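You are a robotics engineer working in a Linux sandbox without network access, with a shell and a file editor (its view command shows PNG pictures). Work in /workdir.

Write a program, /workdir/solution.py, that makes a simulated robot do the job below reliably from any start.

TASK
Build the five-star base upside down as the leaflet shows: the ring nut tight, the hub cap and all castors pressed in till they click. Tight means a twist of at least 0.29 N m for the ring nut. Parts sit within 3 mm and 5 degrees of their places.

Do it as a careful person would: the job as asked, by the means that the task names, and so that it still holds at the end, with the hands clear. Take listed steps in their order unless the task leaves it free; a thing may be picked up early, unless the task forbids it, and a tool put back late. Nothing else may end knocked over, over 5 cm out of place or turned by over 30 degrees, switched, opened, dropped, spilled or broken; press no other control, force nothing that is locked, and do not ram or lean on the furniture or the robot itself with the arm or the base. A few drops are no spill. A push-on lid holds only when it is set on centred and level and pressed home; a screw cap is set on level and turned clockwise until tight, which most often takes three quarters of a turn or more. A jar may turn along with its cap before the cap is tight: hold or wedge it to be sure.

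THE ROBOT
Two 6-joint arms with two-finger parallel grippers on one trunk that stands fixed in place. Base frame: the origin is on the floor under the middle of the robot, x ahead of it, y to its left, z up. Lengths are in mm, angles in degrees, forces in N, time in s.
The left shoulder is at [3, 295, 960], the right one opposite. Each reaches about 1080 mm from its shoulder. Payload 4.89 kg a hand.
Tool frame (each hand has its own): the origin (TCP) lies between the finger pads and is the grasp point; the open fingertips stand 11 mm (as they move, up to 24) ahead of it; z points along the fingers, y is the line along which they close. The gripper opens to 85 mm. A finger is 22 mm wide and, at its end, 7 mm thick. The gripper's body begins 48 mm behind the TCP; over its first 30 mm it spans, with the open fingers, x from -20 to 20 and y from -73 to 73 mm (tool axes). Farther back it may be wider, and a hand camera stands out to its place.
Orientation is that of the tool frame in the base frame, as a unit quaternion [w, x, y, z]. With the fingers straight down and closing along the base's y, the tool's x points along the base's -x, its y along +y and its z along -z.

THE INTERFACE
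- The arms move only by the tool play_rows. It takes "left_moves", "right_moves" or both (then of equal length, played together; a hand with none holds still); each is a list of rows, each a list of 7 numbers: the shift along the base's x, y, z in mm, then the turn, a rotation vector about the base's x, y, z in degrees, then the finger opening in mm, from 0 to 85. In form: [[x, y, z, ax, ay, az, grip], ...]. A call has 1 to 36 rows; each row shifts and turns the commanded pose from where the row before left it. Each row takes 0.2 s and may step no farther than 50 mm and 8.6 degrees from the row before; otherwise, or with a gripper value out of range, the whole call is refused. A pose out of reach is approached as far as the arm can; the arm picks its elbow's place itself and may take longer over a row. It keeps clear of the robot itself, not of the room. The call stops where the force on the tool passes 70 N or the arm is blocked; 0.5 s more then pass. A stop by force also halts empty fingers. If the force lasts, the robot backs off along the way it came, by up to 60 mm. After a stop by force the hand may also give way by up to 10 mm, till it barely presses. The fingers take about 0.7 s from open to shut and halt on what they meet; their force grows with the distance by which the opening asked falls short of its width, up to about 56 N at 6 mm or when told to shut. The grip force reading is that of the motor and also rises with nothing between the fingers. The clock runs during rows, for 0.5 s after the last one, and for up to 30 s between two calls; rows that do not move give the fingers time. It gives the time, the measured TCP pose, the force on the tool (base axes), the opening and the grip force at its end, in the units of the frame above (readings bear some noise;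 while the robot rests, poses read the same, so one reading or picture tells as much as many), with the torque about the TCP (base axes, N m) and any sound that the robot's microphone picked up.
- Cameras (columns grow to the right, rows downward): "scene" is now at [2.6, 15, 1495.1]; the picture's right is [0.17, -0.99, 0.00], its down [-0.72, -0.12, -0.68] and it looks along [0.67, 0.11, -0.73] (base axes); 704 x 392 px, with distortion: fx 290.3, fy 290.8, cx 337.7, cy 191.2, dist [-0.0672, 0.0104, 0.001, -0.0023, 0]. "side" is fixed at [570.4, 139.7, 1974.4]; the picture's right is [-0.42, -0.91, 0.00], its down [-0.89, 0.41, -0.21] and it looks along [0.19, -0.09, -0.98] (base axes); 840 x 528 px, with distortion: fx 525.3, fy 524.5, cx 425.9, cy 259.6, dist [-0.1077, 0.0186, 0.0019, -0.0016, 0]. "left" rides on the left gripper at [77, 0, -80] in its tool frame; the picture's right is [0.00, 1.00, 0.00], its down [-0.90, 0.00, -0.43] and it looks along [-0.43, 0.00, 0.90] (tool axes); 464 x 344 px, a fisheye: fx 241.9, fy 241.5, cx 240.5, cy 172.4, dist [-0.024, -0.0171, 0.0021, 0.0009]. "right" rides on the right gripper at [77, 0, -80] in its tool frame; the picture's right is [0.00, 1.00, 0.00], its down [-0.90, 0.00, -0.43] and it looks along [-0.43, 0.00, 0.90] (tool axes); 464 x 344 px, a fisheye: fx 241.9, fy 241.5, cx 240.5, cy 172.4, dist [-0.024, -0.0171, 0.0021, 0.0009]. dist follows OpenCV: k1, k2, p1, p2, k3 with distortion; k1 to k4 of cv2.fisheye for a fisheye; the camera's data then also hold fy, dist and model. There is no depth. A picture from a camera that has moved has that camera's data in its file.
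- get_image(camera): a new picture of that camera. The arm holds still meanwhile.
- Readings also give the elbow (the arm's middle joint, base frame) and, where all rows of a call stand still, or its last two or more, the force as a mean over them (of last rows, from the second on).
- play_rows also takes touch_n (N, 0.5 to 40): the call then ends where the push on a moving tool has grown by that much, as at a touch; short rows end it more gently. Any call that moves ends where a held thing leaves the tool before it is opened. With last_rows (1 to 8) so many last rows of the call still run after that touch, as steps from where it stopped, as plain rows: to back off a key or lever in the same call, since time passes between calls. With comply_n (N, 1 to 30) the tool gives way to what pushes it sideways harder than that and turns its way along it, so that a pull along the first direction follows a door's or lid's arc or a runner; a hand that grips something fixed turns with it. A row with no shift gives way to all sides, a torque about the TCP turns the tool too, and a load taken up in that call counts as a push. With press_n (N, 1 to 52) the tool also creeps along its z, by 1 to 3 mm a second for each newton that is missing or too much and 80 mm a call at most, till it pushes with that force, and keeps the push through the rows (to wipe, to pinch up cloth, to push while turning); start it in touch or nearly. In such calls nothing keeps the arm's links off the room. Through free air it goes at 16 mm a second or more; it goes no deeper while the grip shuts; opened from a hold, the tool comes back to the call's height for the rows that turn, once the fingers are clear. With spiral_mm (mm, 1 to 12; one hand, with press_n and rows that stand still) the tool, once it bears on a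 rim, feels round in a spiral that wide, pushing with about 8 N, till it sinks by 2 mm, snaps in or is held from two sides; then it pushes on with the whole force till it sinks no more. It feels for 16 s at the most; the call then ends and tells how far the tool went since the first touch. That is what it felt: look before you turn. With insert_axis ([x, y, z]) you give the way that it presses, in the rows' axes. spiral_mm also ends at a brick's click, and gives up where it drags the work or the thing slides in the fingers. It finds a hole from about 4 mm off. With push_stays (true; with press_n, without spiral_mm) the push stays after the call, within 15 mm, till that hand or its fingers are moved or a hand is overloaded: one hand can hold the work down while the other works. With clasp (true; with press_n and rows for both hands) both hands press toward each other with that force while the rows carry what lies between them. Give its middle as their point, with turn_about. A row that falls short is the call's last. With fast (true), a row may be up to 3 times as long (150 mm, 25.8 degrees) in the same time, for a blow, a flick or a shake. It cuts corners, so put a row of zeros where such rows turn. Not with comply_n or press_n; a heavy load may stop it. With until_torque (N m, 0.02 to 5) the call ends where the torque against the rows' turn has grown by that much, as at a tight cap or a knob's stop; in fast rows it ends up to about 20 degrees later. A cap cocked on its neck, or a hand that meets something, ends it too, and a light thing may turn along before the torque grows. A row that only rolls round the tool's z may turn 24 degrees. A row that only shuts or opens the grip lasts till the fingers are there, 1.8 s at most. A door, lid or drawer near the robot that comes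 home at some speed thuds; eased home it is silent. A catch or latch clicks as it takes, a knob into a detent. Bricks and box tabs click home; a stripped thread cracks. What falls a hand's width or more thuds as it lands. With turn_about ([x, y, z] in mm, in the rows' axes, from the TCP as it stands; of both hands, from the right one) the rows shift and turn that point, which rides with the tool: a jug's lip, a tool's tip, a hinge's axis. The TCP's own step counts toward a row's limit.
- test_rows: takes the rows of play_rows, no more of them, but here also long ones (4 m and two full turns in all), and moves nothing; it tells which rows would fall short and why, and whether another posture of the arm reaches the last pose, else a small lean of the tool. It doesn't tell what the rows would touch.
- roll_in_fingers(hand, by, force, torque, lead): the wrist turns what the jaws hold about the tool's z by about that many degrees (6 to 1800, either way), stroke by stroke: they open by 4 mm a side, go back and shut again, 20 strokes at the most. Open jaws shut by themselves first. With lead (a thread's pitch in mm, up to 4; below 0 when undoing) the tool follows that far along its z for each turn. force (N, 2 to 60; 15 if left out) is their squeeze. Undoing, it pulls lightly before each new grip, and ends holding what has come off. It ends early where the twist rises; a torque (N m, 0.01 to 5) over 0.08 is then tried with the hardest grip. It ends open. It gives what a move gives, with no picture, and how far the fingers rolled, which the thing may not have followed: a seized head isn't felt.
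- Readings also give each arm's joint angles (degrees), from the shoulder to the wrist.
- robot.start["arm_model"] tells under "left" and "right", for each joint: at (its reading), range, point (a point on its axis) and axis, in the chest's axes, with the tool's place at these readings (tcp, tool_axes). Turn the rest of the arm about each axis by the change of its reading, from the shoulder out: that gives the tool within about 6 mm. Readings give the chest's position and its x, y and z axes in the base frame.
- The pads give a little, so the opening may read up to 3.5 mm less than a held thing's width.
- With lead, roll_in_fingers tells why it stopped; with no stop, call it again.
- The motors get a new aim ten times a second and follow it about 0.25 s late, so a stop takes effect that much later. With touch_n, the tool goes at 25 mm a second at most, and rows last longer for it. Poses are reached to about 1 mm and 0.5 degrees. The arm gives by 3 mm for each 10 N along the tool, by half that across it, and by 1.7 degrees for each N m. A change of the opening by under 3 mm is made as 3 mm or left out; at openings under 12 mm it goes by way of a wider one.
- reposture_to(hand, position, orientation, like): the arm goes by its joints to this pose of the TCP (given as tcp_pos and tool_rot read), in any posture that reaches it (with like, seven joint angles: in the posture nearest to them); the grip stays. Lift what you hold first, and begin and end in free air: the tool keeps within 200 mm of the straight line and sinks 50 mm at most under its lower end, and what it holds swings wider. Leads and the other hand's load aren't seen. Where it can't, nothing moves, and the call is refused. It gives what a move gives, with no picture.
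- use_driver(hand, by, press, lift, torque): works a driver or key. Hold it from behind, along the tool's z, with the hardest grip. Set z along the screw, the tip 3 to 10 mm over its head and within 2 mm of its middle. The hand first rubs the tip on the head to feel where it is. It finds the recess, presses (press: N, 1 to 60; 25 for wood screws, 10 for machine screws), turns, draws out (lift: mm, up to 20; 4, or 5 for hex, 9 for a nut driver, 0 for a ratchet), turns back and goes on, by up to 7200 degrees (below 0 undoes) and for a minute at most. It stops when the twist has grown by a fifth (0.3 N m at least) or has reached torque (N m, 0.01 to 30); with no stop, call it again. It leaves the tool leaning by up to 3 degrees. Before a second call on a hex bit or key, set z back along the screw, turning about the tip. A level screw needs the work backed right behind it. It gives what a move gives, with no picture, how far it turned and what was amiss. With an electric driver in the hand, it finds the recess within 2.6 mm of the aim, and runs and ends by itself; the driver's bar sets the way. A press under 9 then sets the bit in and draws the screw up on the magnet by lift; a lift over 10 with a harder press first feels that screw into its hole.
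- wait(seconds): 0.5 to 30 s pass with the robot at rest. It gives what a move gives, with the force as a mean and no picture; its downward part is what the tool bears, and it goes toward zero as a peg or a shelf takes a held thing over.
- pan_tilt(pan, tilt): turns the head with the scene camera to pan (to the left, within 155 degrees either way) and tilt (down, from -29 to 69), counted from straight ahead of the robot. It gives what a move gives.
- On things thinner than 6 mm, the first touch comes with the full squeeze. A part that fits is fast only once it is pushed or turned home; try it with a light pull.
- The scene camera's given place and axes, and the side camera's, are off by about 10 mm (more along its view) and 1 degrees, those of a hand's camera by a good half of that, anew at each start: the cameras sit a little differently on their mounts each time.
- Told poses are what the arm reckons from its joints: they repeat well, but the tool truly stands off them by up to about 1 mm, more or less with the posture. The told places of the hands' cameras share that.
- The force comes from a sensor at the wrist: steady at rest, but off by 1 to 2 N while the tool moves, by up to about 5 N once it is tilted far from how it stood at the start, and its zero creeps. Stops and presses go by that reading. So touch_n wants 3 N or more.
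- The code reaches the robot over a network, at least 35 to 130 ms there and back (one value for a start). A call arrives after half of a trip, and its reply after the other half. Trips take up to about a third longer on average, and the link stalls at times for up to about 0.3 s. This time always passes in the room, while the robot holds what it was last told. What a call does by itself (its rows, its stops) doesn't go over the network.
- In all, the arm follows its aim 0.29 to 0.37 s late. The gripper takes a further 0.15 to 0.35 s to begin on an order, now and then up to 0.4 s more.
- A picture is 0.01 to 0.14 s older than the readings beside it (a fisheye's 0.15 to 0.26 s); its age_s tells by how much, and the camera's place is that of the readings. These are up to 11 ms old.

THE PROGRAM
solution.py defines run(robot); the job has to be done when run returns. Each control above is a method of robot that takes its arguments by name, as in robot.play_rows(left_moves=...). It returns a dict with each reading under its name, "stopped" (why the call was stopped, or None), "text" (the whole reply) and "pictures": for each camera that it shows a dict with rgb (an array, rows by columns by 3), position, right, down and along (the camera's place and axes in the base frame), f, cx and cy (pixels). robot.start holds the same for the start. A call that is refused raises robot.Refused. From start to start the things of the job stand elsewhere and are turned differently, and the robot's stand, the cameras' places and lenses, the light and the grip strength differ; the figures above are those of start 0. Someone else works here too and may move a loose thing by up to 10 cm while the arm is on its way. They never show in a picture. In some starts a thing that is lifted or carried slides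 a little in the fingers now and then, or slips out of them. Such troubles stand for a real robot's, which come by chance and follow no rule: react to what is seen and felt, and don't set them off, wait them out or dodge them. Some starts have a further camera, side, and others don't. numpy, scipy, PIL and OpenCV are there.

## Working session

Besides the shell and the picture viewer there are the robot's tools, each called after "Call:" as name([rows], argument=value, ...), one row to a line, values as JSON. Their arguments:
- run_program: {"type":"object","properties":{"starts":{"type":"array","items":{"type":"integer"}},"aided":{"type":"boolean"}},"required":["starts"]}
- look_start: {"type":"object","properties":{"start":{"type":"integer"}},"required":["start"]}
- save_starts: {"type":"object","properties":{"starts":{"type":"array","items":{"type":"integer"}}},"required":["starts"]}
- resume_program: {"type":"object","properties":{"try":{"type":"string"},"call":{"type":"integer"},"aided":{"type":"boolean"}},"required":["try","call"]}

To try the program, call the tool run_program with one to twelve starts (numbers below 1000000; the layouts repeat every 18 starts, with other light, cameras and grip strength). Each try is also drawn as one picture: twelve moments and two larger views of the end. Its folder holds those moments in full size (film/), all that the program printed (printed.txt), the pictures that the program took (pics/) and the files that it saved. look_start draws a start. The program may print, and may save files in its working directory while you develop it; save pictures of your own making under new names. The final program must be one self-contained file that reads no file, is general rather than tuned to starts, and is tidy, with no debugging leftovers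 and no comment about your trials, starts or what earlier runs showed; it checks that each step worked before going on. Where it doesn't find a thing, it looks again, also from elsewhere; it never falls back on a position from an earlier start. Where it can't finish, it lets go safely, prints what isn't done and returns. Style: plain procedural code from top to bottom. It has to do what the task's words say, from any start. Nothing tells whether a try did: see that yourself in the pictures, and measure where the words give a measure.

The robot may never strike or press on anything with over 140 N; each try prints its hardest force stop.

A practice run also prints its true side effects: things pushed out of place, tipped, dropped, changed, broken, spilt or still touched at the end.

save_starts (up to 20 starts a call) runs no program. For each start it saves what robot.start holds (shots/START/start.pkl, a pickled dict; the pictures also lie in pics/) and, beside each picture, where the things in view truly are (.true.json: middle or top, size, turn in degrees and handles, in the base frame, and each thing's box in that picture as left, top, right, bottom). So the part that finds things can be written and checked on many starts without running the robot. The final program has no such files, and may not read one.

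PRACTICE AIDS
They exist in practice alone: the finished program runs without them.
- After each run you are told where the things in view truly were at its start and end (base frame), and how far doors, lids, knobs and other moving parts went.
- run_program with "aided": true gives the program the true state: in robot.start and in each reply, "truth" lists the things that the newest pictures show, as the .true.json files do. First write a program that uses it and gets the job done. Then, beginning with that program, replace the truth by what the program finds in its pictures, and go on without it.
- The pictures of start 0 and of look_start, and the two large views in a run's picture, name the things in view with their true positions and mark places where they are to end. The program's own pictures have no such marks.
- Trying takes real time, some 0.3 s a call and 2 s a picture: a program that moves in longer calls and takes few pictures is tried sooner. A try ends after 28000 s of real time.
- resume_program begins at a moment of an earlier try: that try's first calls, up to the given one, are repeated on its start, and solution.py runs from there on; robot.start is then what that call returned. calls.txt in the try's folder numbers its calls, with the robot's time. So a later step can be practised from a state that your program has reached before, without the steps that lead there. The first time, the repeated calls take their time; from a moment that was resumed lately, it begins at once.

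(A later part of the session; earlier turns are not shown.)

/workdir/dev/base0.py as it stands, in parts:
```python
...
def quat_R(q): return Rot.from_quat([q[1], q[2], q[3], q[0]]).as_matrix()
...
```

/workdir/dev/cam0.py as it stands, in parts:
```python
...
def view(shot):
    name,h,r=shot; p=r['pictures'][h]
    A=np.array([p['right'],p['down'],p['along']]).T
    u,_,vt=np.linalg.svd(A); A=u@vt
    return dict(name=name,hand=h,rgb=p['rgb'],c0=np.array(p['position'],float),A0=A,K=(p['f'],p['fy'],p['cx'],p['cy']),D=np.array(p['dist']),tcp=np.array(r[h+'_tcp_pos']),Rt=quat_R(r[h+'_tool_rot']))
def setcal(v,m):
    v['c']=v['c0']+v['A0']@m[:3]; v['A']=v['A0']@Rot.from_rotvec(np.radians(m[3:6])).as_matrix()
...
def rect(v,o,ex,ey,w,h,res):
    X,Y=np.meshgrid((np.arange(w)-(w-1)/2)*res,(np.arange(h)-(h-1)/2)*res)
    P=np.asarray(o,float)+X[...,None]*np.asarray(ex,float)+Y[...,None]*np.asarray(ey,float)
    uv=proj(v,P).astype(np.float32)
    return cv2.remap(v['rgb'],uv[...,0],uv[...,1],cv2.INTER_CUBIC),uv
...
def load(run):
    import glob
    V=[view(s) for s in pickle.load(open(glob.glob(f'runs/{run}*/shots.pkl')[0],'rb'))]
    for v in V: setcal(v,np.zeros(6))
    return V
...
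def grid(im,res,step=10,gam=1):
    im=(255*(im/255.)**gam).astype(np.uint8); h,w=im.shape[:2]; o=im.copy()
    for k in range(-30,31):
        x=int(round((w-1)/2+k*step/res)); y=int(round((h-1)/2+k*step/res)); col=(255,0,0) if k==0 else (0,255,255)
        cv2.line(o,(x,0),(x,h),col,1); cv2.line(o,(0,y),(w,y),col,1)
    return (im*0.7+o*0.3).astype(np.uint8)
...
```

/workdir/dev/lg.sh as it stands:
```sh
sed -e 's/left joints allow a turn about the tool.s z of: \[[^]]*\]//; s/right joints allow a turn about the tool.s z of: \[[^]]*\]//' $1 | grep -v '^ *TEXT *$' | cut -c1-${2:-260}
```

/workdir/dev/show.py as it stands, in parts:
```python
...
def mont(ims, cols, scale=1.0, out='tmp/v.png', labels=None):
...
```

```bash
cd /workdir; sh dev/lg.sh runs/009_start0/log.txt 220 | grep -v 'TRUE.*\(663.0\|690.0, -310\|730.0, -465\|713.0, -355\|776.0, -201\|793.0, -313\|895.0, -152\)' | head -120; python3 dev/show.py 009 5 0.8
```

```text
rel t=154.3 [671.1 148.4 889.3] rv [  0.5  -0.5 157.4] F [-1.0, 0.5, -0.1] M [-0.08, -0.14, 0.0] w 75.2 gf 0.1 stop None
both left err 0.9 0.3 t=156.8 [720.8 399.9 899.5] rv [ 0.1  0.2 80. ] F [-0.9, 0.2, -0.5] M [-0.03, -0.11, 0.01] w 75.2 gf 0.0 stop None
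both right err 0.1 0.3 t=156.8 [ 649.9 -300.   930.1] rv [ 0.1 -0.2  0.2] F [0.6, 0.8, -0.1] M [-0.1, 0.09, 0.01] w 75.2 gf 0.2 stop None
both right err 0.6 0.4 t=158.7 [625.2 -60.7 831.6] rv [-0.1 10.8 -0.2] F [0.4, -0.7, -0.1] M [0.09, 0.07, -0.01] w 45.2 gf 0.1 stop None
both right err 1.2 0.1 t=160.8 [602.1 -68.8 835.2] rv [  7.7 -13.2  59.8] F [1.4, 0.7, -0.1] M [-0.09, 0.21, 0.04] w 45.2 gf 0.1 stop None
both right err 1.0 0.1 t=163.5 [600.7 -54.3 833.6] rv [ -7.7 -13.1 -59.7] F [-0.5, -0.2, 0.8] M [0.04, -0.06, 0.0] w 45.2 gf 0.0 stop None
via t=166.6 [ 607.8 -294.9  785. ] rv [0.1 0.1 0. ] F [0.3, -0.3, 0.2] M [0.06, 0.03, 0.0] w 45.2 gf 0.0 stop None
grip t=168.2 [ 607.7 -294.8  785.3] rv [ 0.   0.1 -0.1] F [0.0, -0.2, 1.0] M [0.07, 0.01, 0.0] w 22.0 gf 55.5 stop None
bush lifted t=169.3 [ 607.7 -295.1  844.9] rv [ 0.1  0.2 -0.1] F [0.6, 0.3, -0.3] M [-0.02, 0.07, -0.02] w 22.0 gf 55.7 stop None
via t=171.7 [605.2 -61.  823.2] rv [-0.2 -0.3 -0.1] F [0.8, 0.4, 0.3] M [-0.06, 0.11, 0.02] w 22.0 gf 55.2 stop None
bush down t=173.4 [605.7 -60.9 815.4] rv [-0.2 -0.3 -0.1] F [0.1, -0.1, 0.7] M [0.03, 0.01, 0.01] w 22.0 gf 55.3 stop stopped in row 5 (right hand): the force on the tool changed by as much as was asked; the commanded po
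spiral t=178.5 [607.6 -62.8 794.8] rv [ 0.  -0.3  0. ] F [-0.3, -0.3, 2.3] M [-0.03, 0.0, 0.01] w 22.0 gf 55.9 stop stopped in row 3 (right hand): it sank and bears again, or is held from two sides; the commanded pose is
     TEXT the right tool went since the first touch: [1.9, -2.0, -20.0]
bush press 12 t=180.1 [607.9 -62.7 794.8] rv [ 0.  -0.3  0. ] F [-2.6, -1.5, 12.5] M [0.05, 0.02, 0.02] w 22.0 gf 56.0 stop None
bush press 25 t=181.8 [608.  -62.6 794.8] rv [ 0.  -0.5  0. ] F [-5.8, -3.0, 25.4] M [-0.16, 0.24, 0.01] w 22.0 gf 55.3 stop None
grip t=183.4 [608.9 -62.6 794.7] rv [ 0.  -0.3  0. ] F [0.3, 0.1, 0.2] M [-0.01, 0.03, 0.0] w 45.2 gf 0.1 stop None
rel t=184.7 [607.7 -62.9 854.8] rv [ 0.  -0.3  0. ] F [0.1, 0.2, -0.6] M [-0.02, 0.02, 0.02] w 45.2 gf 0.2 stop None
     TRUE castor bush [608.0, -62.0, 763.0] 112.0 0
via t=188.8 [ 896.7 -430.4  789.2] rv [ 0.   0.  52.8] F [0.0, 0.4, 0.3] M [-0.05, 0.0, 0.0] w 75.2 gf 0.2 stop None
grip t=190.8 [ 896.8 -430.4  789.5] rv [ 0.  -0.1 52.8] F [0.3, 0.0, 0.7] M [-0.02, 0.06, 0.01] w 54.3 gf 55.2 stop None
castor lifted t=192.6 [ 896.5 -430.2  899.8] rv [ 0.  -0.1 52.8] F [0.3, 0.1, -1.5] M [0.0, 0.04, -0.01] w 54.0 gf 55.7 stop None
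via t=196.7 [735.3 -70.4 786.2] rv [ -0.3  -0.2 160. ] F [0.1, -0.1, -0.2] M [0.02, 0.02, 0.0] w 54.0 gf 55.5 stop None
stage t=198.1 [735.5 -70.5 780.9] rv [ -0.2  -0.2 160. ] F [0.0, -0.3, 0.7] M [0.02, 0.03, 0.02] w 54.0 gf 55.2 stop stopped in row 4 (right hand): the force on the tool changed by as much as was asked; the commanded pos
grip t=199.3 [735.5 -70.5 780.9] rv [ -0.2  -0.2 160. ] F [0.1, -0.1, 0.5] M [0.04, 0.03, 0.01] w 74.9 gf 0.0 stop None
rel t=200.8 [735.5 -70.5 840.5] rv [ -0.2  -0.2 160. ] F [-0.1, 0.0, -0.5] M [0.01, 0.0, 0.0] w 74.9 gf 0.0 stop None
     TRUE soft tread castor [751.0, -76.0, 762.0] -110.0 90
via t=203.1 [688.3 -52.7 811.1] rv [-61.7  11.1 148.9] F [-0.9, 2.7, 1.1] M [-0.27, 0.03, -0.24] w 74.9 gf 0.0 stop None
via t=204.6 [732.  -69.  765.2] rv [-61.6  11.1 149. ] F [-0.8, 2.6, 1.2] M [-0.26, 0.05, -0.23] w 74.9 gf 0.1 stop None
grip t=206.8 [731.8 -69.  765.5] rv [-61.6  11.1 149. ] F [-0.5, 2.8, 1.5] M [-0.3, 0.07, -0.23] w 54.0 gf 54.7 stop None
stem tip in tool [ 40.08083177 -20.19474128  45.25881558]
castor lifted t=208.7 [731.8 -68.9 875.2] rv [-61.6  11.3 149. ] F [-1.1, 2.7, -0.4] M [-0.27, -0.03, -0.25] w 54.0 gf 54.6 stop None
     TRUE soft tread castor [751.0, -76.0, 872.0] -110.0 90
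via t=214.0 [593.2 -48.9 847.1] rv [ 15.6 -43.2  37.6] F [2.0, 3.2, -0.4] M [-0.37, 0.25, -0.11] w 54.0 gf 55.1 stop None
     TRUE soft tread castor [596.0, -47.0, 827.0] 129.0 0
both left err 178.3 82.9 t=216.2 [667.5 199.1 898.2] rv [ 25.6  22.3 171.9] F [-1.5, 0.5, 1.4] M [-0.03, -0.22, 0.11] w 85.1 gf 0.1 stop None
     TEXT left hand out of reach, approached as far as the arm can: row 7 (row 7: joint 6 at its end (1 is at the shoulder); short by 18.0 mm and 8.0 degrees)
castor down t=218.0 [593.3 -49.  838.1] rv [ 15.6 -43.2  37.6] F [1.7, 3.5, 0.9] M [-0.35, 0.14, -0.13] w 54.0 gf 55.0 stop stopped in row 6 (right hand): the force on the tool changed by as much as was asked; the comman
tip [609.085715   -62.11657484 777.75575666]
spiral t=223.5 [593.1 -51.4 818.6] rv [ 15.4 -43.4  37.7] F [1.2, 3.2, 1.5] M [-0.38, 0.21, -0.14] w 54.0 gf 54.5 stop stopped in row 3 (right hand): it sank and bears again, or is held from two sides; the commanded pose
     TEXT the right tool went since the first touch: [-0.1, -2.4, -19.5]
castor press 12 t=225.3 [593.  -51.3 818.4] rv [ 15.4 -43.7  37.9] F [0.9, 3.6, 11.6] M [-0.43, 0.2, -0.15] w 54.3 gf 54.4 stop None
tip [608.785715   -64.41657484 758.05575666]
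castor press 25 t=227.2 [592.7 -51.1 817.8] rv [ 15.3 -44.4  38. ] F [-0.1, 3.5, 24.4] M [-0.48, 0.09, -0.14] w 54.3 gf 54.1 stop None
tip [608.485715   -64.21657484 757.45575666]
castor press 40 t=229.0 [592.6 -51.4 815.1] rv [ 15.2 -45.1  38.2] F [-1.5, 3.5, 37.4] M [-0.54, -0.19, -0.06] w 54.0 gf 54.0 stop None
     TEXT heard: snap
tip [608.385715   -64.51657484 754.75575666]
     TRUE star base hub [758.0, 109.0, 777.0] -77.0 0
     TRUE soft tread castor [596.0, -49.0, 797.0] 130.0 0
swivel t=231.4 [591.9 -54.7 812.7] rv [ 18.6 -43.6  47.7] F [3.9, 8.5, 32.2] M [-0.75, 0.1, -1.21] w 55.3 gf 55.5 stop None
     TRUE star base leg [615.0, 171.0, 755.0] 158.0 0
     TRUE star base leg [661.0, 13.0, 755.0] -124.0 0
     TRUE star base leg [870.0, 154.0, 755.0] 13.0 0
     TRUE castor bush [608.0, -65.0, 763.0] 120.0 0
     TRUE star base leg [812.0, 10.0, 755.0] -58.0 0
     TRUE star base leg [749.0, 256.0, 755.0] 85.0 0
     TRUE soft tread castor [595.0, -52.0, 797.0] 137.0 0
pull t=232.9 [592.  -54.9 812.7] rv [ 18.6 -43.7  47.6] F [4.0, 7.8, 29.5] M [-0.7, 0.04, -1.12] w 55.3 gf 55.1 stop None
pull t=234.0 [592.1 -55.  812.7] rv [ 18.7 -43.6  47.8] F [3.9, 8.7, 32.0] M [-0.81, 0.1, -1.16] w 55.3 gf 55.2 stop None
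grip t=236.0 [592.  -54.8 812.8] rv [ 18.6 -43.6  47.4] F [2.5, 3.4, 0.3] M [-0.35, 0.27, -0.03] w 75.6 gf 0.0 stop None
rel t=237.3 [552.6 -87.3 847.5] rv [ 20.2 -42.   49. ] F [2.6, 3.1, -0.7] M [-0.24, 0.24, 0.0] w 75.6 gf 0.1 stop None
     TRUE star base hub [739.0, 123.0, 777.0] -74.0 0
     TRUE soft tread castor [594.0, -52.0, 797.0] 136.0 0
both left err 0.5 0.3 t=240.2 [720.  400.1 899.5] rv [ 0.2  0.  -0.1] F [-1.1, -0.1, 0.2] M [0.0, -0.15, 0.02] w 75.2 gf 0.0 stop None
both right err 1.2 0.3 t=240.2 [ 599.4 -299.4  930.8] rv [0.2 0.1 0. ] F [0.0, 0.4, -0.3] M [-0.08, 0.02, 0.02] w 75.6 gf 0.0 stop None
via t=244.2 [950.9 617.6 776.1] rv [-0.1  0.   0.1] F [-0.9, 0.1, 0.0] M [-0.04, -0.13, 0.02] w 75.2 gf 0.0 stop None
grip t=246.2 [950.8 617.7 776.1] rv [-0.1  0.   0.1] F [-1.1, 1.0, 0.6] M [-0.17, -0.16, 0.03] w 50.0 gf 54.9 stop None
via t=250.5 [758.9 110.3 847.7] rv [-0.1  0.   0.1] F [-0.9, 0.7, -2.6] M [-0.1, -0.13, 0.01] w 50.0 gf 54.8 stop None
spiral t=268.2 [758.3 110.5 840.1] rv [ 0.1 -0.3  1. ] F [1.1, -2.6, 6.2] M [0.07, -0.14, -0.01] w 50.0 gf 54.7 stop None
     TEXT the left tool went since the first touch: [-0.9, -0.1, -0.6]
plate down 2 t=269.3 [758.3 110.6 840.1] rv [0.1 0.2 0.5] F [-0.8, -0.3, -0.6] M [0.04, -0.13, 0.02] w 50.0 gf 55.0 stop stopped in row 3 (left hand): the force on the tool changed by as much as was asked; the commanded 
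grip t=270.6 [757.5 110.7 840.6] rv [0.2 0.2 0.5] F [-1.4, -0.4, 1.5] M [-0.02, -0.19, 0.04] w 75.2 gf 0.0 stop None
rel t=271.6 [757.8 111.2 909.3] rv [0.1 0.2 0.5] F [-1.1, 0.1, 0.0] M [-0.03, -0.15, 0.02] w 75.2 gf 0.0 stop None
via t=274.5 [945.9 331.  763. ] rv [ 0.  -0.1 -0.1] F [-1.0, 0.3, 0.1] M [-0.04, -0.13, 0.01] w 78.5 gf 0.1 stop None
grip t=276.7 [945.9 330.6 763.1] rv [-0.1 -0.1 -0.1] F [-1.0, 0.2, -0.1] M [-0.01, -0.15, 0.0] w 55.7 gf 55.1 stop None
via t=280.0 [758.8 110.8 853.9] rv [ 0.3 -0.7 -0.1] F [1.6, 1.8, 16.9] M [0.26, -0.14, -0.03] w 55.3 gf 54.6 stop None
nut down t=281.1 [758.4 110.5 853.9] rv [-0.1 -0.3 -0.1] F [0.8, 0.3, 1.6] M [0.01, -0.11, 0.01] w 55.3 gf 54.0 stop stopped in row 3 (left hand): the force on the tool changed by as much as was asked; the commanded pose
spiral t=298.3 [761.  105.7 847.4] rv [0.5 0.1 0.8] F [4.3, 0.4, 6.6] M [0.04, -0.23, -0.01] w 55.3 gf 53.3 stop None
     TEXT the left tool went since the first touch: [3.5, -4.8, -6.5]
turn t=300.5 [759.7 104.9 847.7] rv [   0.8   -0.  -143.2] F [-0.6, -2.4, 5.3] M [0.13, -0.15, 0.06] w 54.3 gf 50.9 stop None
back t=306.9 [759.7 105.9 845.4] rv [ -0.3   0.2 145. ] F [-0.9, 0.0, 0.5] M [-0.01, -0.14, 0.03] w 0.0 gf 34.1 stop None
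turn t=310.9 [759.1 105.8 840.3] rv [   0.8   -0.  -143.6] F [-0.9, -0.3, 1.0] M [-0.02, -0.21, 0.01] w 0.0 gf 33.3 stop None
back t=316.7 [759.2 104.9 842.3] rv [ -0.3   0.6 144.8] F [-1.4, -2.1, 4.1] M [-0.02, -0.16, 0.04] w 0.0 gf 45.8 stop None
turn t=320.2 [759.3 105.3 840.1] rv [   0.2   -0.3 -143.5] F [-0.5, -1.2, 3.9] M [-0.12, -0.1, 0.03] w 0.0 gf 43.9 stop None
back t=325.8 [759.  105.3 839. ] rv [ -0.3   0.2 144.8] F [-1.4, 0.2, 0.7] M [-0.04, -0.19, 0.01] w 0.0 gf 45.2 stop None
turn t=329.3 [759.4 105.4 824.2] rv [   0.2   -0.2 -143.4] F [-0.2, -3.0, 0.2] M [-0.02, -0.07, 0.04] w 0.0 gf 44.8 stop None
back t=334.9 [759.3 105.8 824. ] rv [ -0.2   0.5 145. ] F [-1.0, -0.2, 0.3] M [0.02, -0.14, 0.01] w 0.0 gf 45.1 stop None
turn t=338.5 [759.  105.6 803.9] rv [   0.5   -0.2 -143.3] F [-0.9, 0.0, 0.3] M [0.0, -0.11, 0.01] w 0.0 gf 44.9 stop None
back t=344.1 [759.2 106.1 804.1] rv [ -0.2   0.8 144.8] F [-1.4, 0.1, 0.0] M [-0.01, -0.19, 0.02] w 0.0 gf 41.3 stop None
turn t=347.6 [759.1 105.4 794.7] rv [   0.3   -0.3 -143.5] F [-0.3, -0.2, 4.3] M [-0.03, -0.01, 0.03] w 0.0 gf 41.3 stop None
back t=354.0 [759.7 106.2 794.4] rv [ -0.2   0.2 145. ] F [-0.4, 2.0, 3.6] M [-0.01, -0.18, 0.01] w 0.0 gf 46.0 stop None
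     TRUE star base hub [697.0, 80.0, 777.0] -81.0 0
rest t=355.3 [759.7 106.2 794.4] rv [ -0.2   0.2 145. ] F [-0.4, 1.9, 3.7] M [-0.01, -0.19, 0.03] w 0.0 gf 46.5 stop None
slow t=356.7 [759.2 105.7 794.4] rv [ -0.3   0.6 142.4] F [-0.2, 0.3, 1.2] M [-0.05, -0.07, 0.01] w 0.0 gf 42.8 stop stopped in row 3 (left hand): the held thing left the tool; the commanded pose is now the measured one
slow t=358.6 [759.1 105.9 794.5] rv [ -0.3   0.6 138.3] F [-0.8, 0.2, 0.5] M [-0.01, -0.11, 0.03] w 0.0 gf 42.3 stop None
slow t=360.4 [759.1 105.9 794.5] rv [ -0.3   0.6 134.5] F [-0.7, 0.3, 1.1] M [-0.06, -0.08, 0.03] w 0.0 gf 41.6 stop None
slow t=362.2 [759.2 105.9 794.5] rv [ -0.3   0.6 130.3] F [-0.9, -0.1, 1.1] M [0.01, -0.1, 0.03] w 0.0 gf 42.2 stop None
     TRUE star base hub [697.0, 80.0, 777.0] -81.0 0
via t=365.6 [778.5 -80.2 774.5] rv [  0.2   0.2 -62.9] F [0.1, 0.4, 0.2] M [-0.04, 0.0, 0.02] w 55.7 gf 0.0 stop None
grip t=367.2 [778.7 -80.3 774.9] rv [  0.2   0.1 -62.9] F [0.4, 0.1, 1.5] M [-0.08, -0.07, -0.01] w 25.6 gf 55.5 stop None
back t=369.5 [759.7 107.6 794.4] rv [ -0.5   0.5 161.7] F [-1.1, 0.4, 0.5] M [-0.07, -0.14, 0.02] w 72.4 gf 0.0 stop None
     TEXT left hand out of reach, approached as far as the arm can: row 3 (row 3: joint 6 at its end (1 is at the shoulder); short by 2.0 mm and 17.0 degrees)
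hard t=371.1 [759.6 107.5 794.4] rv [ -0.5   0.5 155.8] F [-0.6, 0.1, 0.5] M [0.0, -0.06, 0.01] w 0.0 gf 42.0 stop None
hard t=372.8 [759.6 107.5 794.5] rv [ -0.3   0.5 149.4] F [-0.7, -0.5, 0.6] M [0.06, -0.09, 0.01] w 0.0 gf 42.0 stop None
hard t=374.5 [759.6 107.5 794.5] rv [ -0.5   0.6 143.5] F [-1.4, 0.2, 0.3] M [-0.02, -0.18, 0.02] w 0.0 gf 42.0 stop None
hard t=376.1 [759.7 107.5 794.6] rv [ -0.4   0.4 137.7] F [-1.1, 0.0, 0.4] M [-0.01, -0.16, 0.01] w 0.0 gf 41.9 stop None
hard t=377.8 [759.7 107.5 794.6] rv [ -0.4   0.4 131.4] F [-1.1, -0.4, 0.6] M [0.05, -0.14, 0.02] w 0.0 gf 42.2 stop None
hard t=379.4 [759.7 107.6 794.7] rv [1.000e-01 8.000e-01 1.257e+02] F [-0.9, 0.3, 0.9] M [-0.05, -0.12, 0.03] w 0.0 gf 42.0 stop None
hard t=381.1 [759.8 107.6 794.4] rv [1.000e-01 7.000e-01 1.195e+02] F [-1.3, 0.2, 0.3] M [-0.03, -0.18, 0.02] w 0.0 gf 42.2 stop None
hard t=382.7 [759.7 107.6 794.4] rv [1.000e-01 7.000e-01 1.137e+02] F [-0.8, -0.3, 0.3] M [0.04, -0.09, 0.02] w 0.0 gf 41.4 stop None
hard t=384.4 [759.7 107.6 794.4] rv [  0.3   0.7 107.5] F [-0.8, -0.1, 0.6] M [0.02, -0.1, 0.02] w 0.0 gf 41.9 stop None
hard t=386.0 [759.7 107.6 794.5] rv [  0.3   0.7 101.8] F [-1.1, 0.1, 0.3] M [-0.02, -0.16, 0.02] w 0.0 gf 42.2 stop None
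hard t=387.6 [759.7 107.7 794.6] rv [ 0.3  0.6 95.6] F [-1.0, -0.4, 0.5] M [0.04, -0.14, 0.04] w 0.0 gf 41.7 stop None
hard t=389.3 [759.7 107.7 794.6] rv [ 0.3  0.6 89.7] F [-0.7, 0.0, 0.7] M [0.01, -0.08, 0.03] w 0.0 gf 41.5 stop None
hard t=390.9 [759.7 107.7 794.7] rv [ 0.3  0.6 83.4] F [-0.5, 0.1, 0.0] M [-0.01, -0.07, 0.02] w 0.0 gf 41.7 stop None
hard t=392.6 [759.7 107.7 794.4] rv [ 0.4  0.6 77.7] F [-0.8, -0.2, 1.0] M [0.03, -0.12, 0.01] w 0.0 gf 42.3 stop None
grip t=394.2 [759.6 107.8 794.3] rv [ 0.4  0.6 77.7] F [-0.7, -0.1, 0.6] M [-0.01, -0.08, 0.02] w 75.2 gf 0.0 stop None
rel t=395.3 [759.4 107.8 864.6] rv [ 0.2  0.6 77.7] F [-1.0, -0.1, 0.6] M [0.0, -0.13, 0.01] w 75.2 gf 0.2 stop None
     TRUE star base hub [697.0, 80.0, 777.0] -81.0 0
grip t=396.8 [778.5 -80.4 774.9] rv [  0.2   0.2 -62.9] F [0.0, 0.2, -0.1] M [-0.01, 0.0, 0.02] w 59.7 gf 0.0 stop None
```

View /workdir/tmp/v.png

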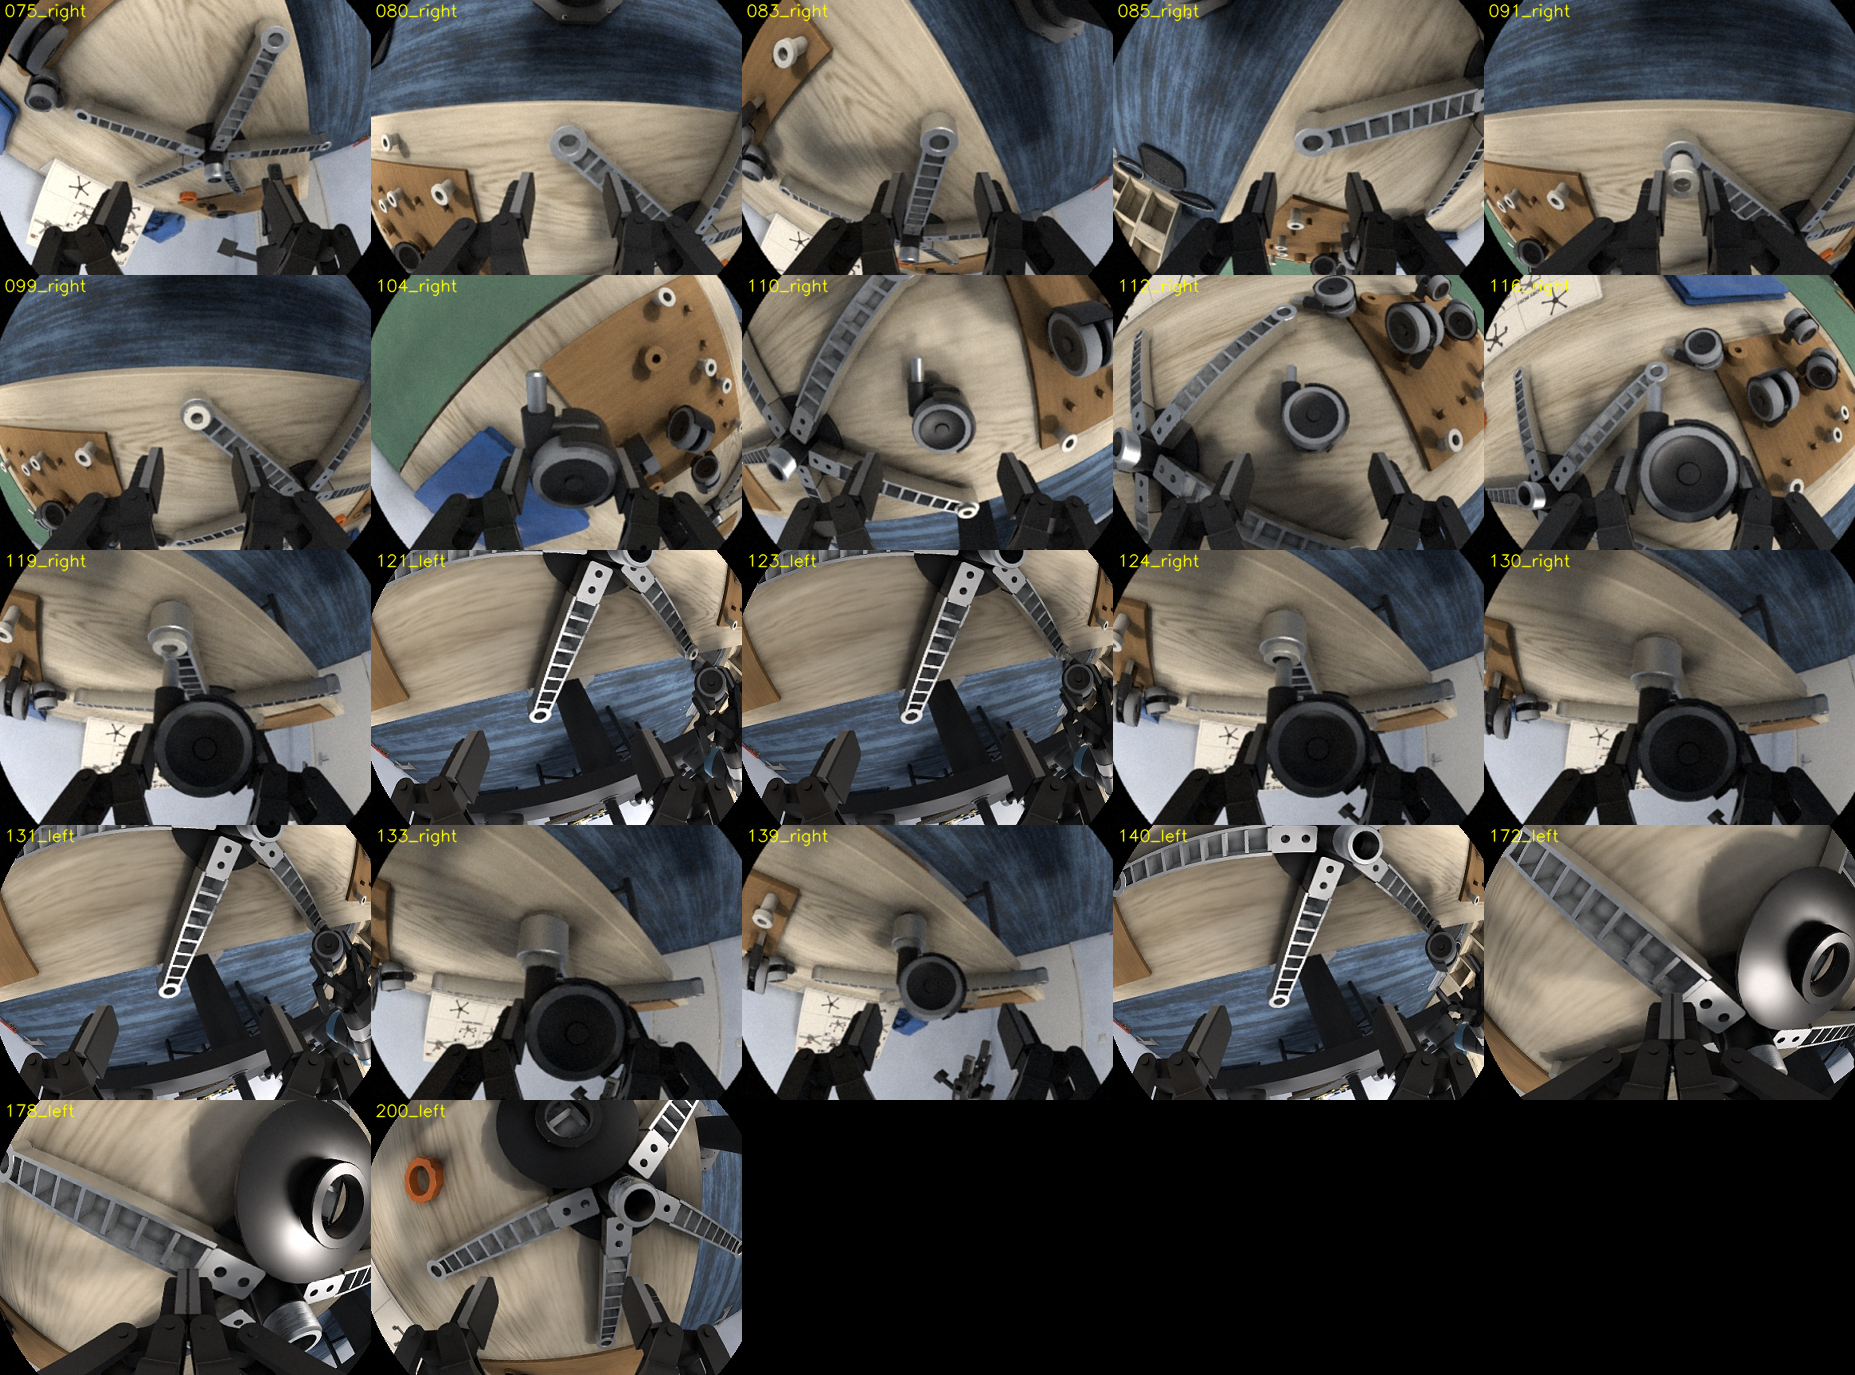

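```bash
cd /workdir; cat > tmp/s2.py <<'E'
import sys; sys.path.insert(0,'dev')
from cam0 import *
ims=[];lab=[]
for s in map(int,sys.argv[2:]):
    V=[view(x) for x in pickle.load(open(f'runs/007_start{s}/shots.pkl','rb'))]
    for i in eval(sys.argv[1]): ims.append(V[i]['rgb']); lab.append(f'{s}:{i}')
mont(ims,4,1.0,labels=lab)
E
python3 tmp/s2.py "[3,4]" 1 2 3 4 5 6 7 8
```

```text
(no output)
```

View /workdir/tmp/v.png

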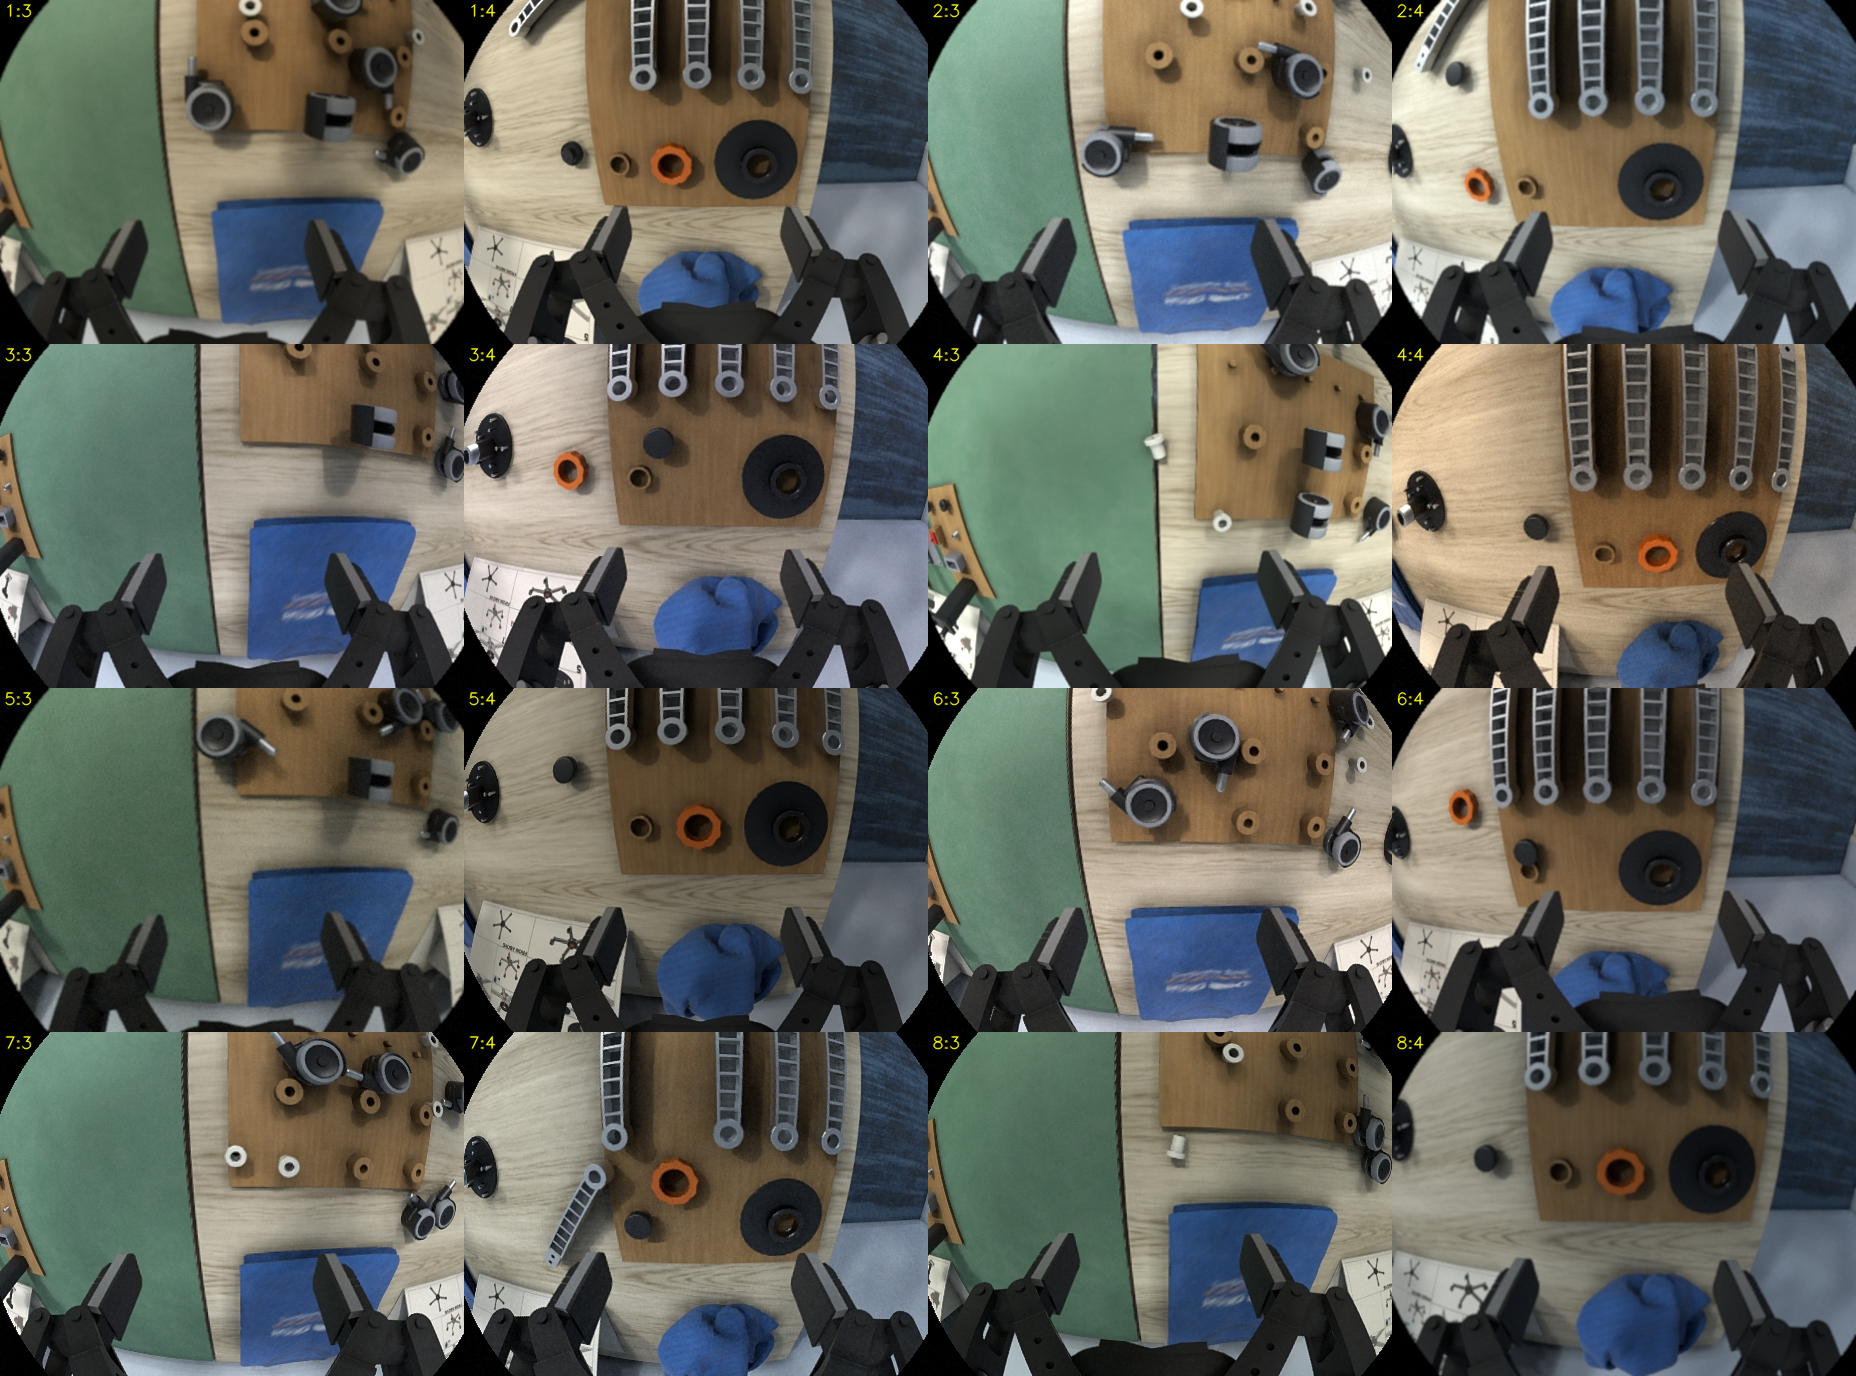

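```bash
cd /workdir; cat > tmp/l1.py <<'E'
import sys; sys.path.insert(0,'dev')
from cam0 import *
import json,glob
for s in range(18):
    st=pickle.load(open(f'shots/{s}/start.pkl','rb'))
    T={}
    for f in glob.glob(f'shots/{s}/pics/*.true.json'):
        j=json.load(open(f)); j=j if isinstance(j,list) else j.get('things',j)
        for t in j:
            c=t.get('centre') or t.get('middle') or t.get('top'); T[(t['name'],tuple(c))]=t
    legs=[k[1] for k,t in T.items() if 'leg' in k[0] and t['yaw']==0]
    pl=[k[1] for k in T if 'plate' in k[0]][0]; hub=[k[1] for k in T if 'hub' in k[0]][0]
    x0=np.median([l[0] for l in legs])-165; yl=pl[1]-206-36
    out=[]
    for dx in (150,170,190):
        h=np.array([x0+dx,yl-258])
        out.append([ (k[0].split()[-1][0],int(np.hypot(*(np.array(k[1][:2])-h)))) for k in T if 'castor' in k[0] and np.hypot(*(np.array(k[1][:2])-h))<(295 if 'soft' in k[0] else 265)])
    cam=[]
    for h in ('left','right'):
        p=st['pictures'][h]; R=quat_R(st[h+'_tool_rot']); cam.append(((R.T@(np.array(p['position'])-st[h+'_tcp_pos'])).round(),round(np.degrees(np.arccos((R.T@p['along'])[2]))),round(p['f']),p['rgb'].shape[:2]))
    print(s,x0,yl,'hub',hub[0]-x0,hub[1]-yl,'pl',pl[0]-x0,out,cam[0],cam[1][:3])
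print(st['arm_model']); print(st['text'][:1500])
E
python3 tmp/l1.py
```

```text
0 574.0 375.0 hub 278.0 -295.0 pl 376.0 [[], [], []] (array([ 77.,   0., -80.]), 25, 242, (344, 464)) (array([ 76.,   1., -81.]), 25, 242)
1 538.0 481.0 hub 275.0 -285.0 pl 376.0 [[], [], []] (array([ 76.,   0., -80.]), 25, 242, (344, 464)) (array([ 77.,  -0., -81.]), 25, 242)
2 574.0 446.0 hub 307.0 -295.0 pl 376.0 [[('b', 238)], [('b', 235)], [('b', 234)]] (array([ 77.,  -0., -80.]), 25, 242, (344, 464)) (array([ 77.,   1., -81.]), 26, 242)
3 503.0 517.0 hub 301.0 -250.0 pl 376.0 [[('c', 243), ('c', 269)], [('c', 241), ('c', 274), ('c', 285)], [('c', 241), ('c', 280), ('c', 276)]] (array([ 76.,   0., -80.]), 26, 242, (344, 464)) (array([ 78.,   0., -81.]), 26, 242)
4 609.0 552.0 hub 289.0 -297.0 pl 376.0 [[('b', 234)], [('b', 236)], [('b', 240), ('c', 286)]] (array([ 78.,  -0., -80.]), 25, 242, (344, 464)) (array([ 76.,   0., -81.]), 25, 242)
5 503.0 517.0 hub 288.0 -287.0 pl 376.0 [[('b', 255), ('b', 236)], [('b', 264), ('b', 239)], [('b', 244)]] (array([ 77.,   0., -80.]), 25, 242, (344, 464)) (array([ 77.,  -1., -81.]), 25, 242)
6 574.0 446.0 hub 303.0 -312.0 pl 376.0 [[('b', 251), ('b', 231), ('b', 254), ('c', 284)], [('b', 248), ('b', 235), ('b', 261), ('c', 287), ('c', 288)], [('b', 247), ('b', 240), ('c', 290), ('c', 279)]] (array([ 77.,   0., -80.]), 26, 242, (344, 464)) (array([ 77.,  -1., -81.]), 25, 242)
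7 574.0 517.0 hub 281.0 -287.0 pl 376.0 [[('c', 239)], [('c', 239)], [('c', 240)]] (array([ 77.,   0., -80.]), 25, 242, (344, 464)) (array([ 76.,   0., -81.]), 25, 242)
8 503.0 517.0 hub 276.0 -302.0 pl 376.0 [[('c', 252)], [('c', 254)], [('c', 258), ('c', 290)]] (array([ 77.,  -0., -80.]), 25, 242, (344, 464)) (array([ 78.,  -0., -81.]), 25, 242)
9 609.0 481.0 hub 309.0 -309.0 pl 376.0 [[('c', 273)], [('c', 273)], [('c', 273)]] (array([ 77.,   0., -80.]), 25, 242, (344, 464)) (array([ 77.,  -1., -81.]), 25, 242)
10 503.0 563.0 hub 276.0 -361.0 pl 401.0 [[], [], []] (array([ 77.,   0., -80.]), 25, 242, (344, 464)) (array([ 76.,   0., -81.]), 26, 242)
11 644.0 446.0 hub 274.0 -294.0 pl 376.0 [[('c', 237)], [('c', 237)], [('c', 239), ('c', 294)]] (array([ 77.,   0., -80.]), 25, 242, (344, 464)) (array([ 76.,  -0., -81.]), 25, 242)
12 609.0 552.0 hub 292.0 -315.0 pl 376.0 [[('b', 246), ('c', 279)], [('b', 253), ('c', 278)], [('b', 262), ('c', 278), ('c', 291)]] (array([ 77.,   0., -80.]), 26, 242, (344, 464)) (array([ 77.,  -1., -81.]), 25, 242)
13 574.0 446.0 hub 295.0 -304.0 pl 376.0 [[], [], []] (array([ 77.,   0., -80.]), 25, 242, (344, 464)) (array([ 77.,  -1., -81.]), 26, 242)
14 609.0 552.0 hub 311.0 -296.0 pl 376.0 [[('b', 242)], [('b', 250)], [('b', 259)]] (array([ 77.,  -0., -80.]), 26, 242, (344, 464)) (array([ 77.,   0., -81.]), 25, 242)
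15 538.0 411.0 hub 274.0 -284.0 pl 376.0 [[('b', 243), ('c', 281), ('c', 292)], [('b', 239), ('c', 280)], [('b', 236), ('c', 280)]] (array([ 77.,   1., -81.]), 25, 242, (344, 464)) (array([ 76.,  -1., -81.]), 25, 242)
16 574.0 446.0 hub 299.0 -264.0 pl 376.0 [[], [], []] (array([ 77.,   0., -80.]), 25, 242, (344, 464)) (array([ 76.,  -0., -81.]), 25, 242)
17 609.0 481.0 hub 282.0 -264.0 pl 376.0 [[('b', 249), ('b', 246), ('c', 254)], [('b', 242), ('b', 244), ('c', 261)], [('b', 236), ('b', 244), ('c', 270)]] (array([ 77.,  -0., -80.]), 25, 242, (344, 464)) (array([ 76.,   1., -81.]), 25, 242)
{'left': {'at': [11.42, 10.88, 0.0, 89.1, 100.1, 90.04, 11.41], 'range': [[-170.0, 170.0], [-95.0, 112.0], [0.0, 0.0], [2.0, 164.0], [-66.0, 273.0], [-170.0, 170.0], [-175.0, 175.0]], 'point': [[60.0, 420.0, 0.0], [32.7, 284.7, 0.0], [32.7, 284.7, 0.0], [137.3, 397.2, 417.4], [515.7, 320.8, 349.4], [490.5, 196.3, 349.4], [588.8, 176.5, 249.6]], 'axis': [[0.0, 0.0, -1.0], [0.198, 0.9802, 0.0], [0.0, 0.0, 0.0], [0.198, 0.9802, 0.0], [-0.198, -0.9802, 0.0], [0.9802, -0.198, 0.002], [-0.0021, -0.0002, 1.0]], 'slides': [False, False, False, False, False, False, False], 'tcp': [589.1, 176.6, 107.6], 'tool_axes': [[-1.0, 0.0002, -0.0021], [0.0002, 1.0, 0.0002], [0.0021, 0.0002, -1.0]]}, 'right': {'at': [-3.96, 6.04, 0.0, 95.1, 101.21, 90.0, -3.93], 'range': [[-170.0, 170.0], [-95.0, 112.0], [0.0, 0.0], [2.0, 164.0], [-66.0, 273.0], [-170.0, 170.0], [-175.0, 175.0]], 'point': [[60.0, -420.0, 0.0], [69.5, -282.3, 0.0], [69.5, -282.3, 0.0], [105.1, -416.1, 422.6], [488.8, -442.7, 346.9], [497.6, -316.0, 346.9], [597.5, -322.9, 247.0]], 'axis': [[0.0, 0.0, 1.0], [0.0691, 0.9976, 0.0], [0.0, 0.0, 0.0], [0.0691, 0.9976, 0.0], [-0.0691, -0.9976, 0.0], [-0.9976, 0.0691, -0.0012], [0.0012, 0.0, -1.0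]], 'slides': [False, False, False, False, False, False, False], 'tcp': [597.6, -322.9, 104.9], 'tool_axes': [[-1.0, 0.0005, -0.0012], [0.0005, 1.0, 0.0], [0.0012, 0.0, -1.0]]}}
t: 0.0
left_tcp_pos: [589.0, 176.8, 1067.6]
left_tool_rot: [0.001, 0.0, 1.0, 0.0]
left_ft_force: [0.0, 0.0, 0.0]
left_moment: [0.0, 0.0, 0.0]
left_gripper_width: 85.0
left_gripper_force: 0.1
left_joint angles: [11.4, 10.9, 0.0, 89.1, 100.1, 90.0, 11.4]
left_elbow: [137.1, 396.9, 1377.1]
right_tcp_pos: [597.5, -323.0, 1065.1]
right_tool_rot: [0.001, 0.0, 1.0, 0.0]
right_ft_force: [0.0, 0.0, 0.0]
right_moment: [0.0, 0.0, 0.0]
right_gripper_width: 85.0
right_gripper_force: 0.0
right_joint angles: [-4.0, 6.0, 0.0, 95.1, 101.2, 90.0, -3.9]
right_elbow: [104.8, -415.9, 1383.2]
chest position: [-0.0, -0.2, 959.9]
chest axes: [[1.0, 0.0, 0.0], [0.0, 1.0, 0.0], [0.0, 0.0, 1.0]]
head pan, tilt: [11.4, 44.2]
```

```bash
cd /workdir; cat > tmp/c8.py <<'E'
import sys; sys.path.insert(0,'dev')
from cam0 import *
V=load('005'); cal=pickle.load(open('tmp/cal005.pkl','rb'))
for v in V: setcal(v,cal[v['hand']])
ims=[]
for v in V:
    if v['name'] in('L3','L4','L5'): print(v['name'],v['c'].round(),v['A'][:,2].round(2))
W=[v for v in V if v['name'] in('L3','L4','L5')]
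for i in (0,1,5,8,9):
    v=W[i]; im=rect(v,[737.8,411.3,779],[1,0,0],[0,-1,0],1500,280,1/6)[0]
    ims.append(grid(im,1/6,gam=0.8))
mont(ims,1)
E
python3 tmp/c8.py
```

```text
L3 [636. 412. 888.] [ 0.19  0.01 -0.98]
L3 [620. 374. 878.] [ 0.31  0.32 -0.9 ]
L3 [659. 357. 878.] [-0.01  0.44 -0.9 ]
L3 [658. 283. 826.] [-0.01  0.91 -0.41]
L3 [549. 348. 828.] [ 0.78  0.46 -0.41]
L4 [795. 413. 888.] [ 0.19  0.01 -0.98]
L4 [818. 357. 877.] [-0.01  0.44 -0.9 ]
L4 [819. 282. 827.] [-0.01  0.91 -0.41]
L5 [737. 213. 839.] [-0.01  0.94 -0.33]
L5 [738. 372. 977.] [-0.01  0.19 -0.98]
L5 [699. 413. 977.] [ 0.19  0.01 -0.98]
```

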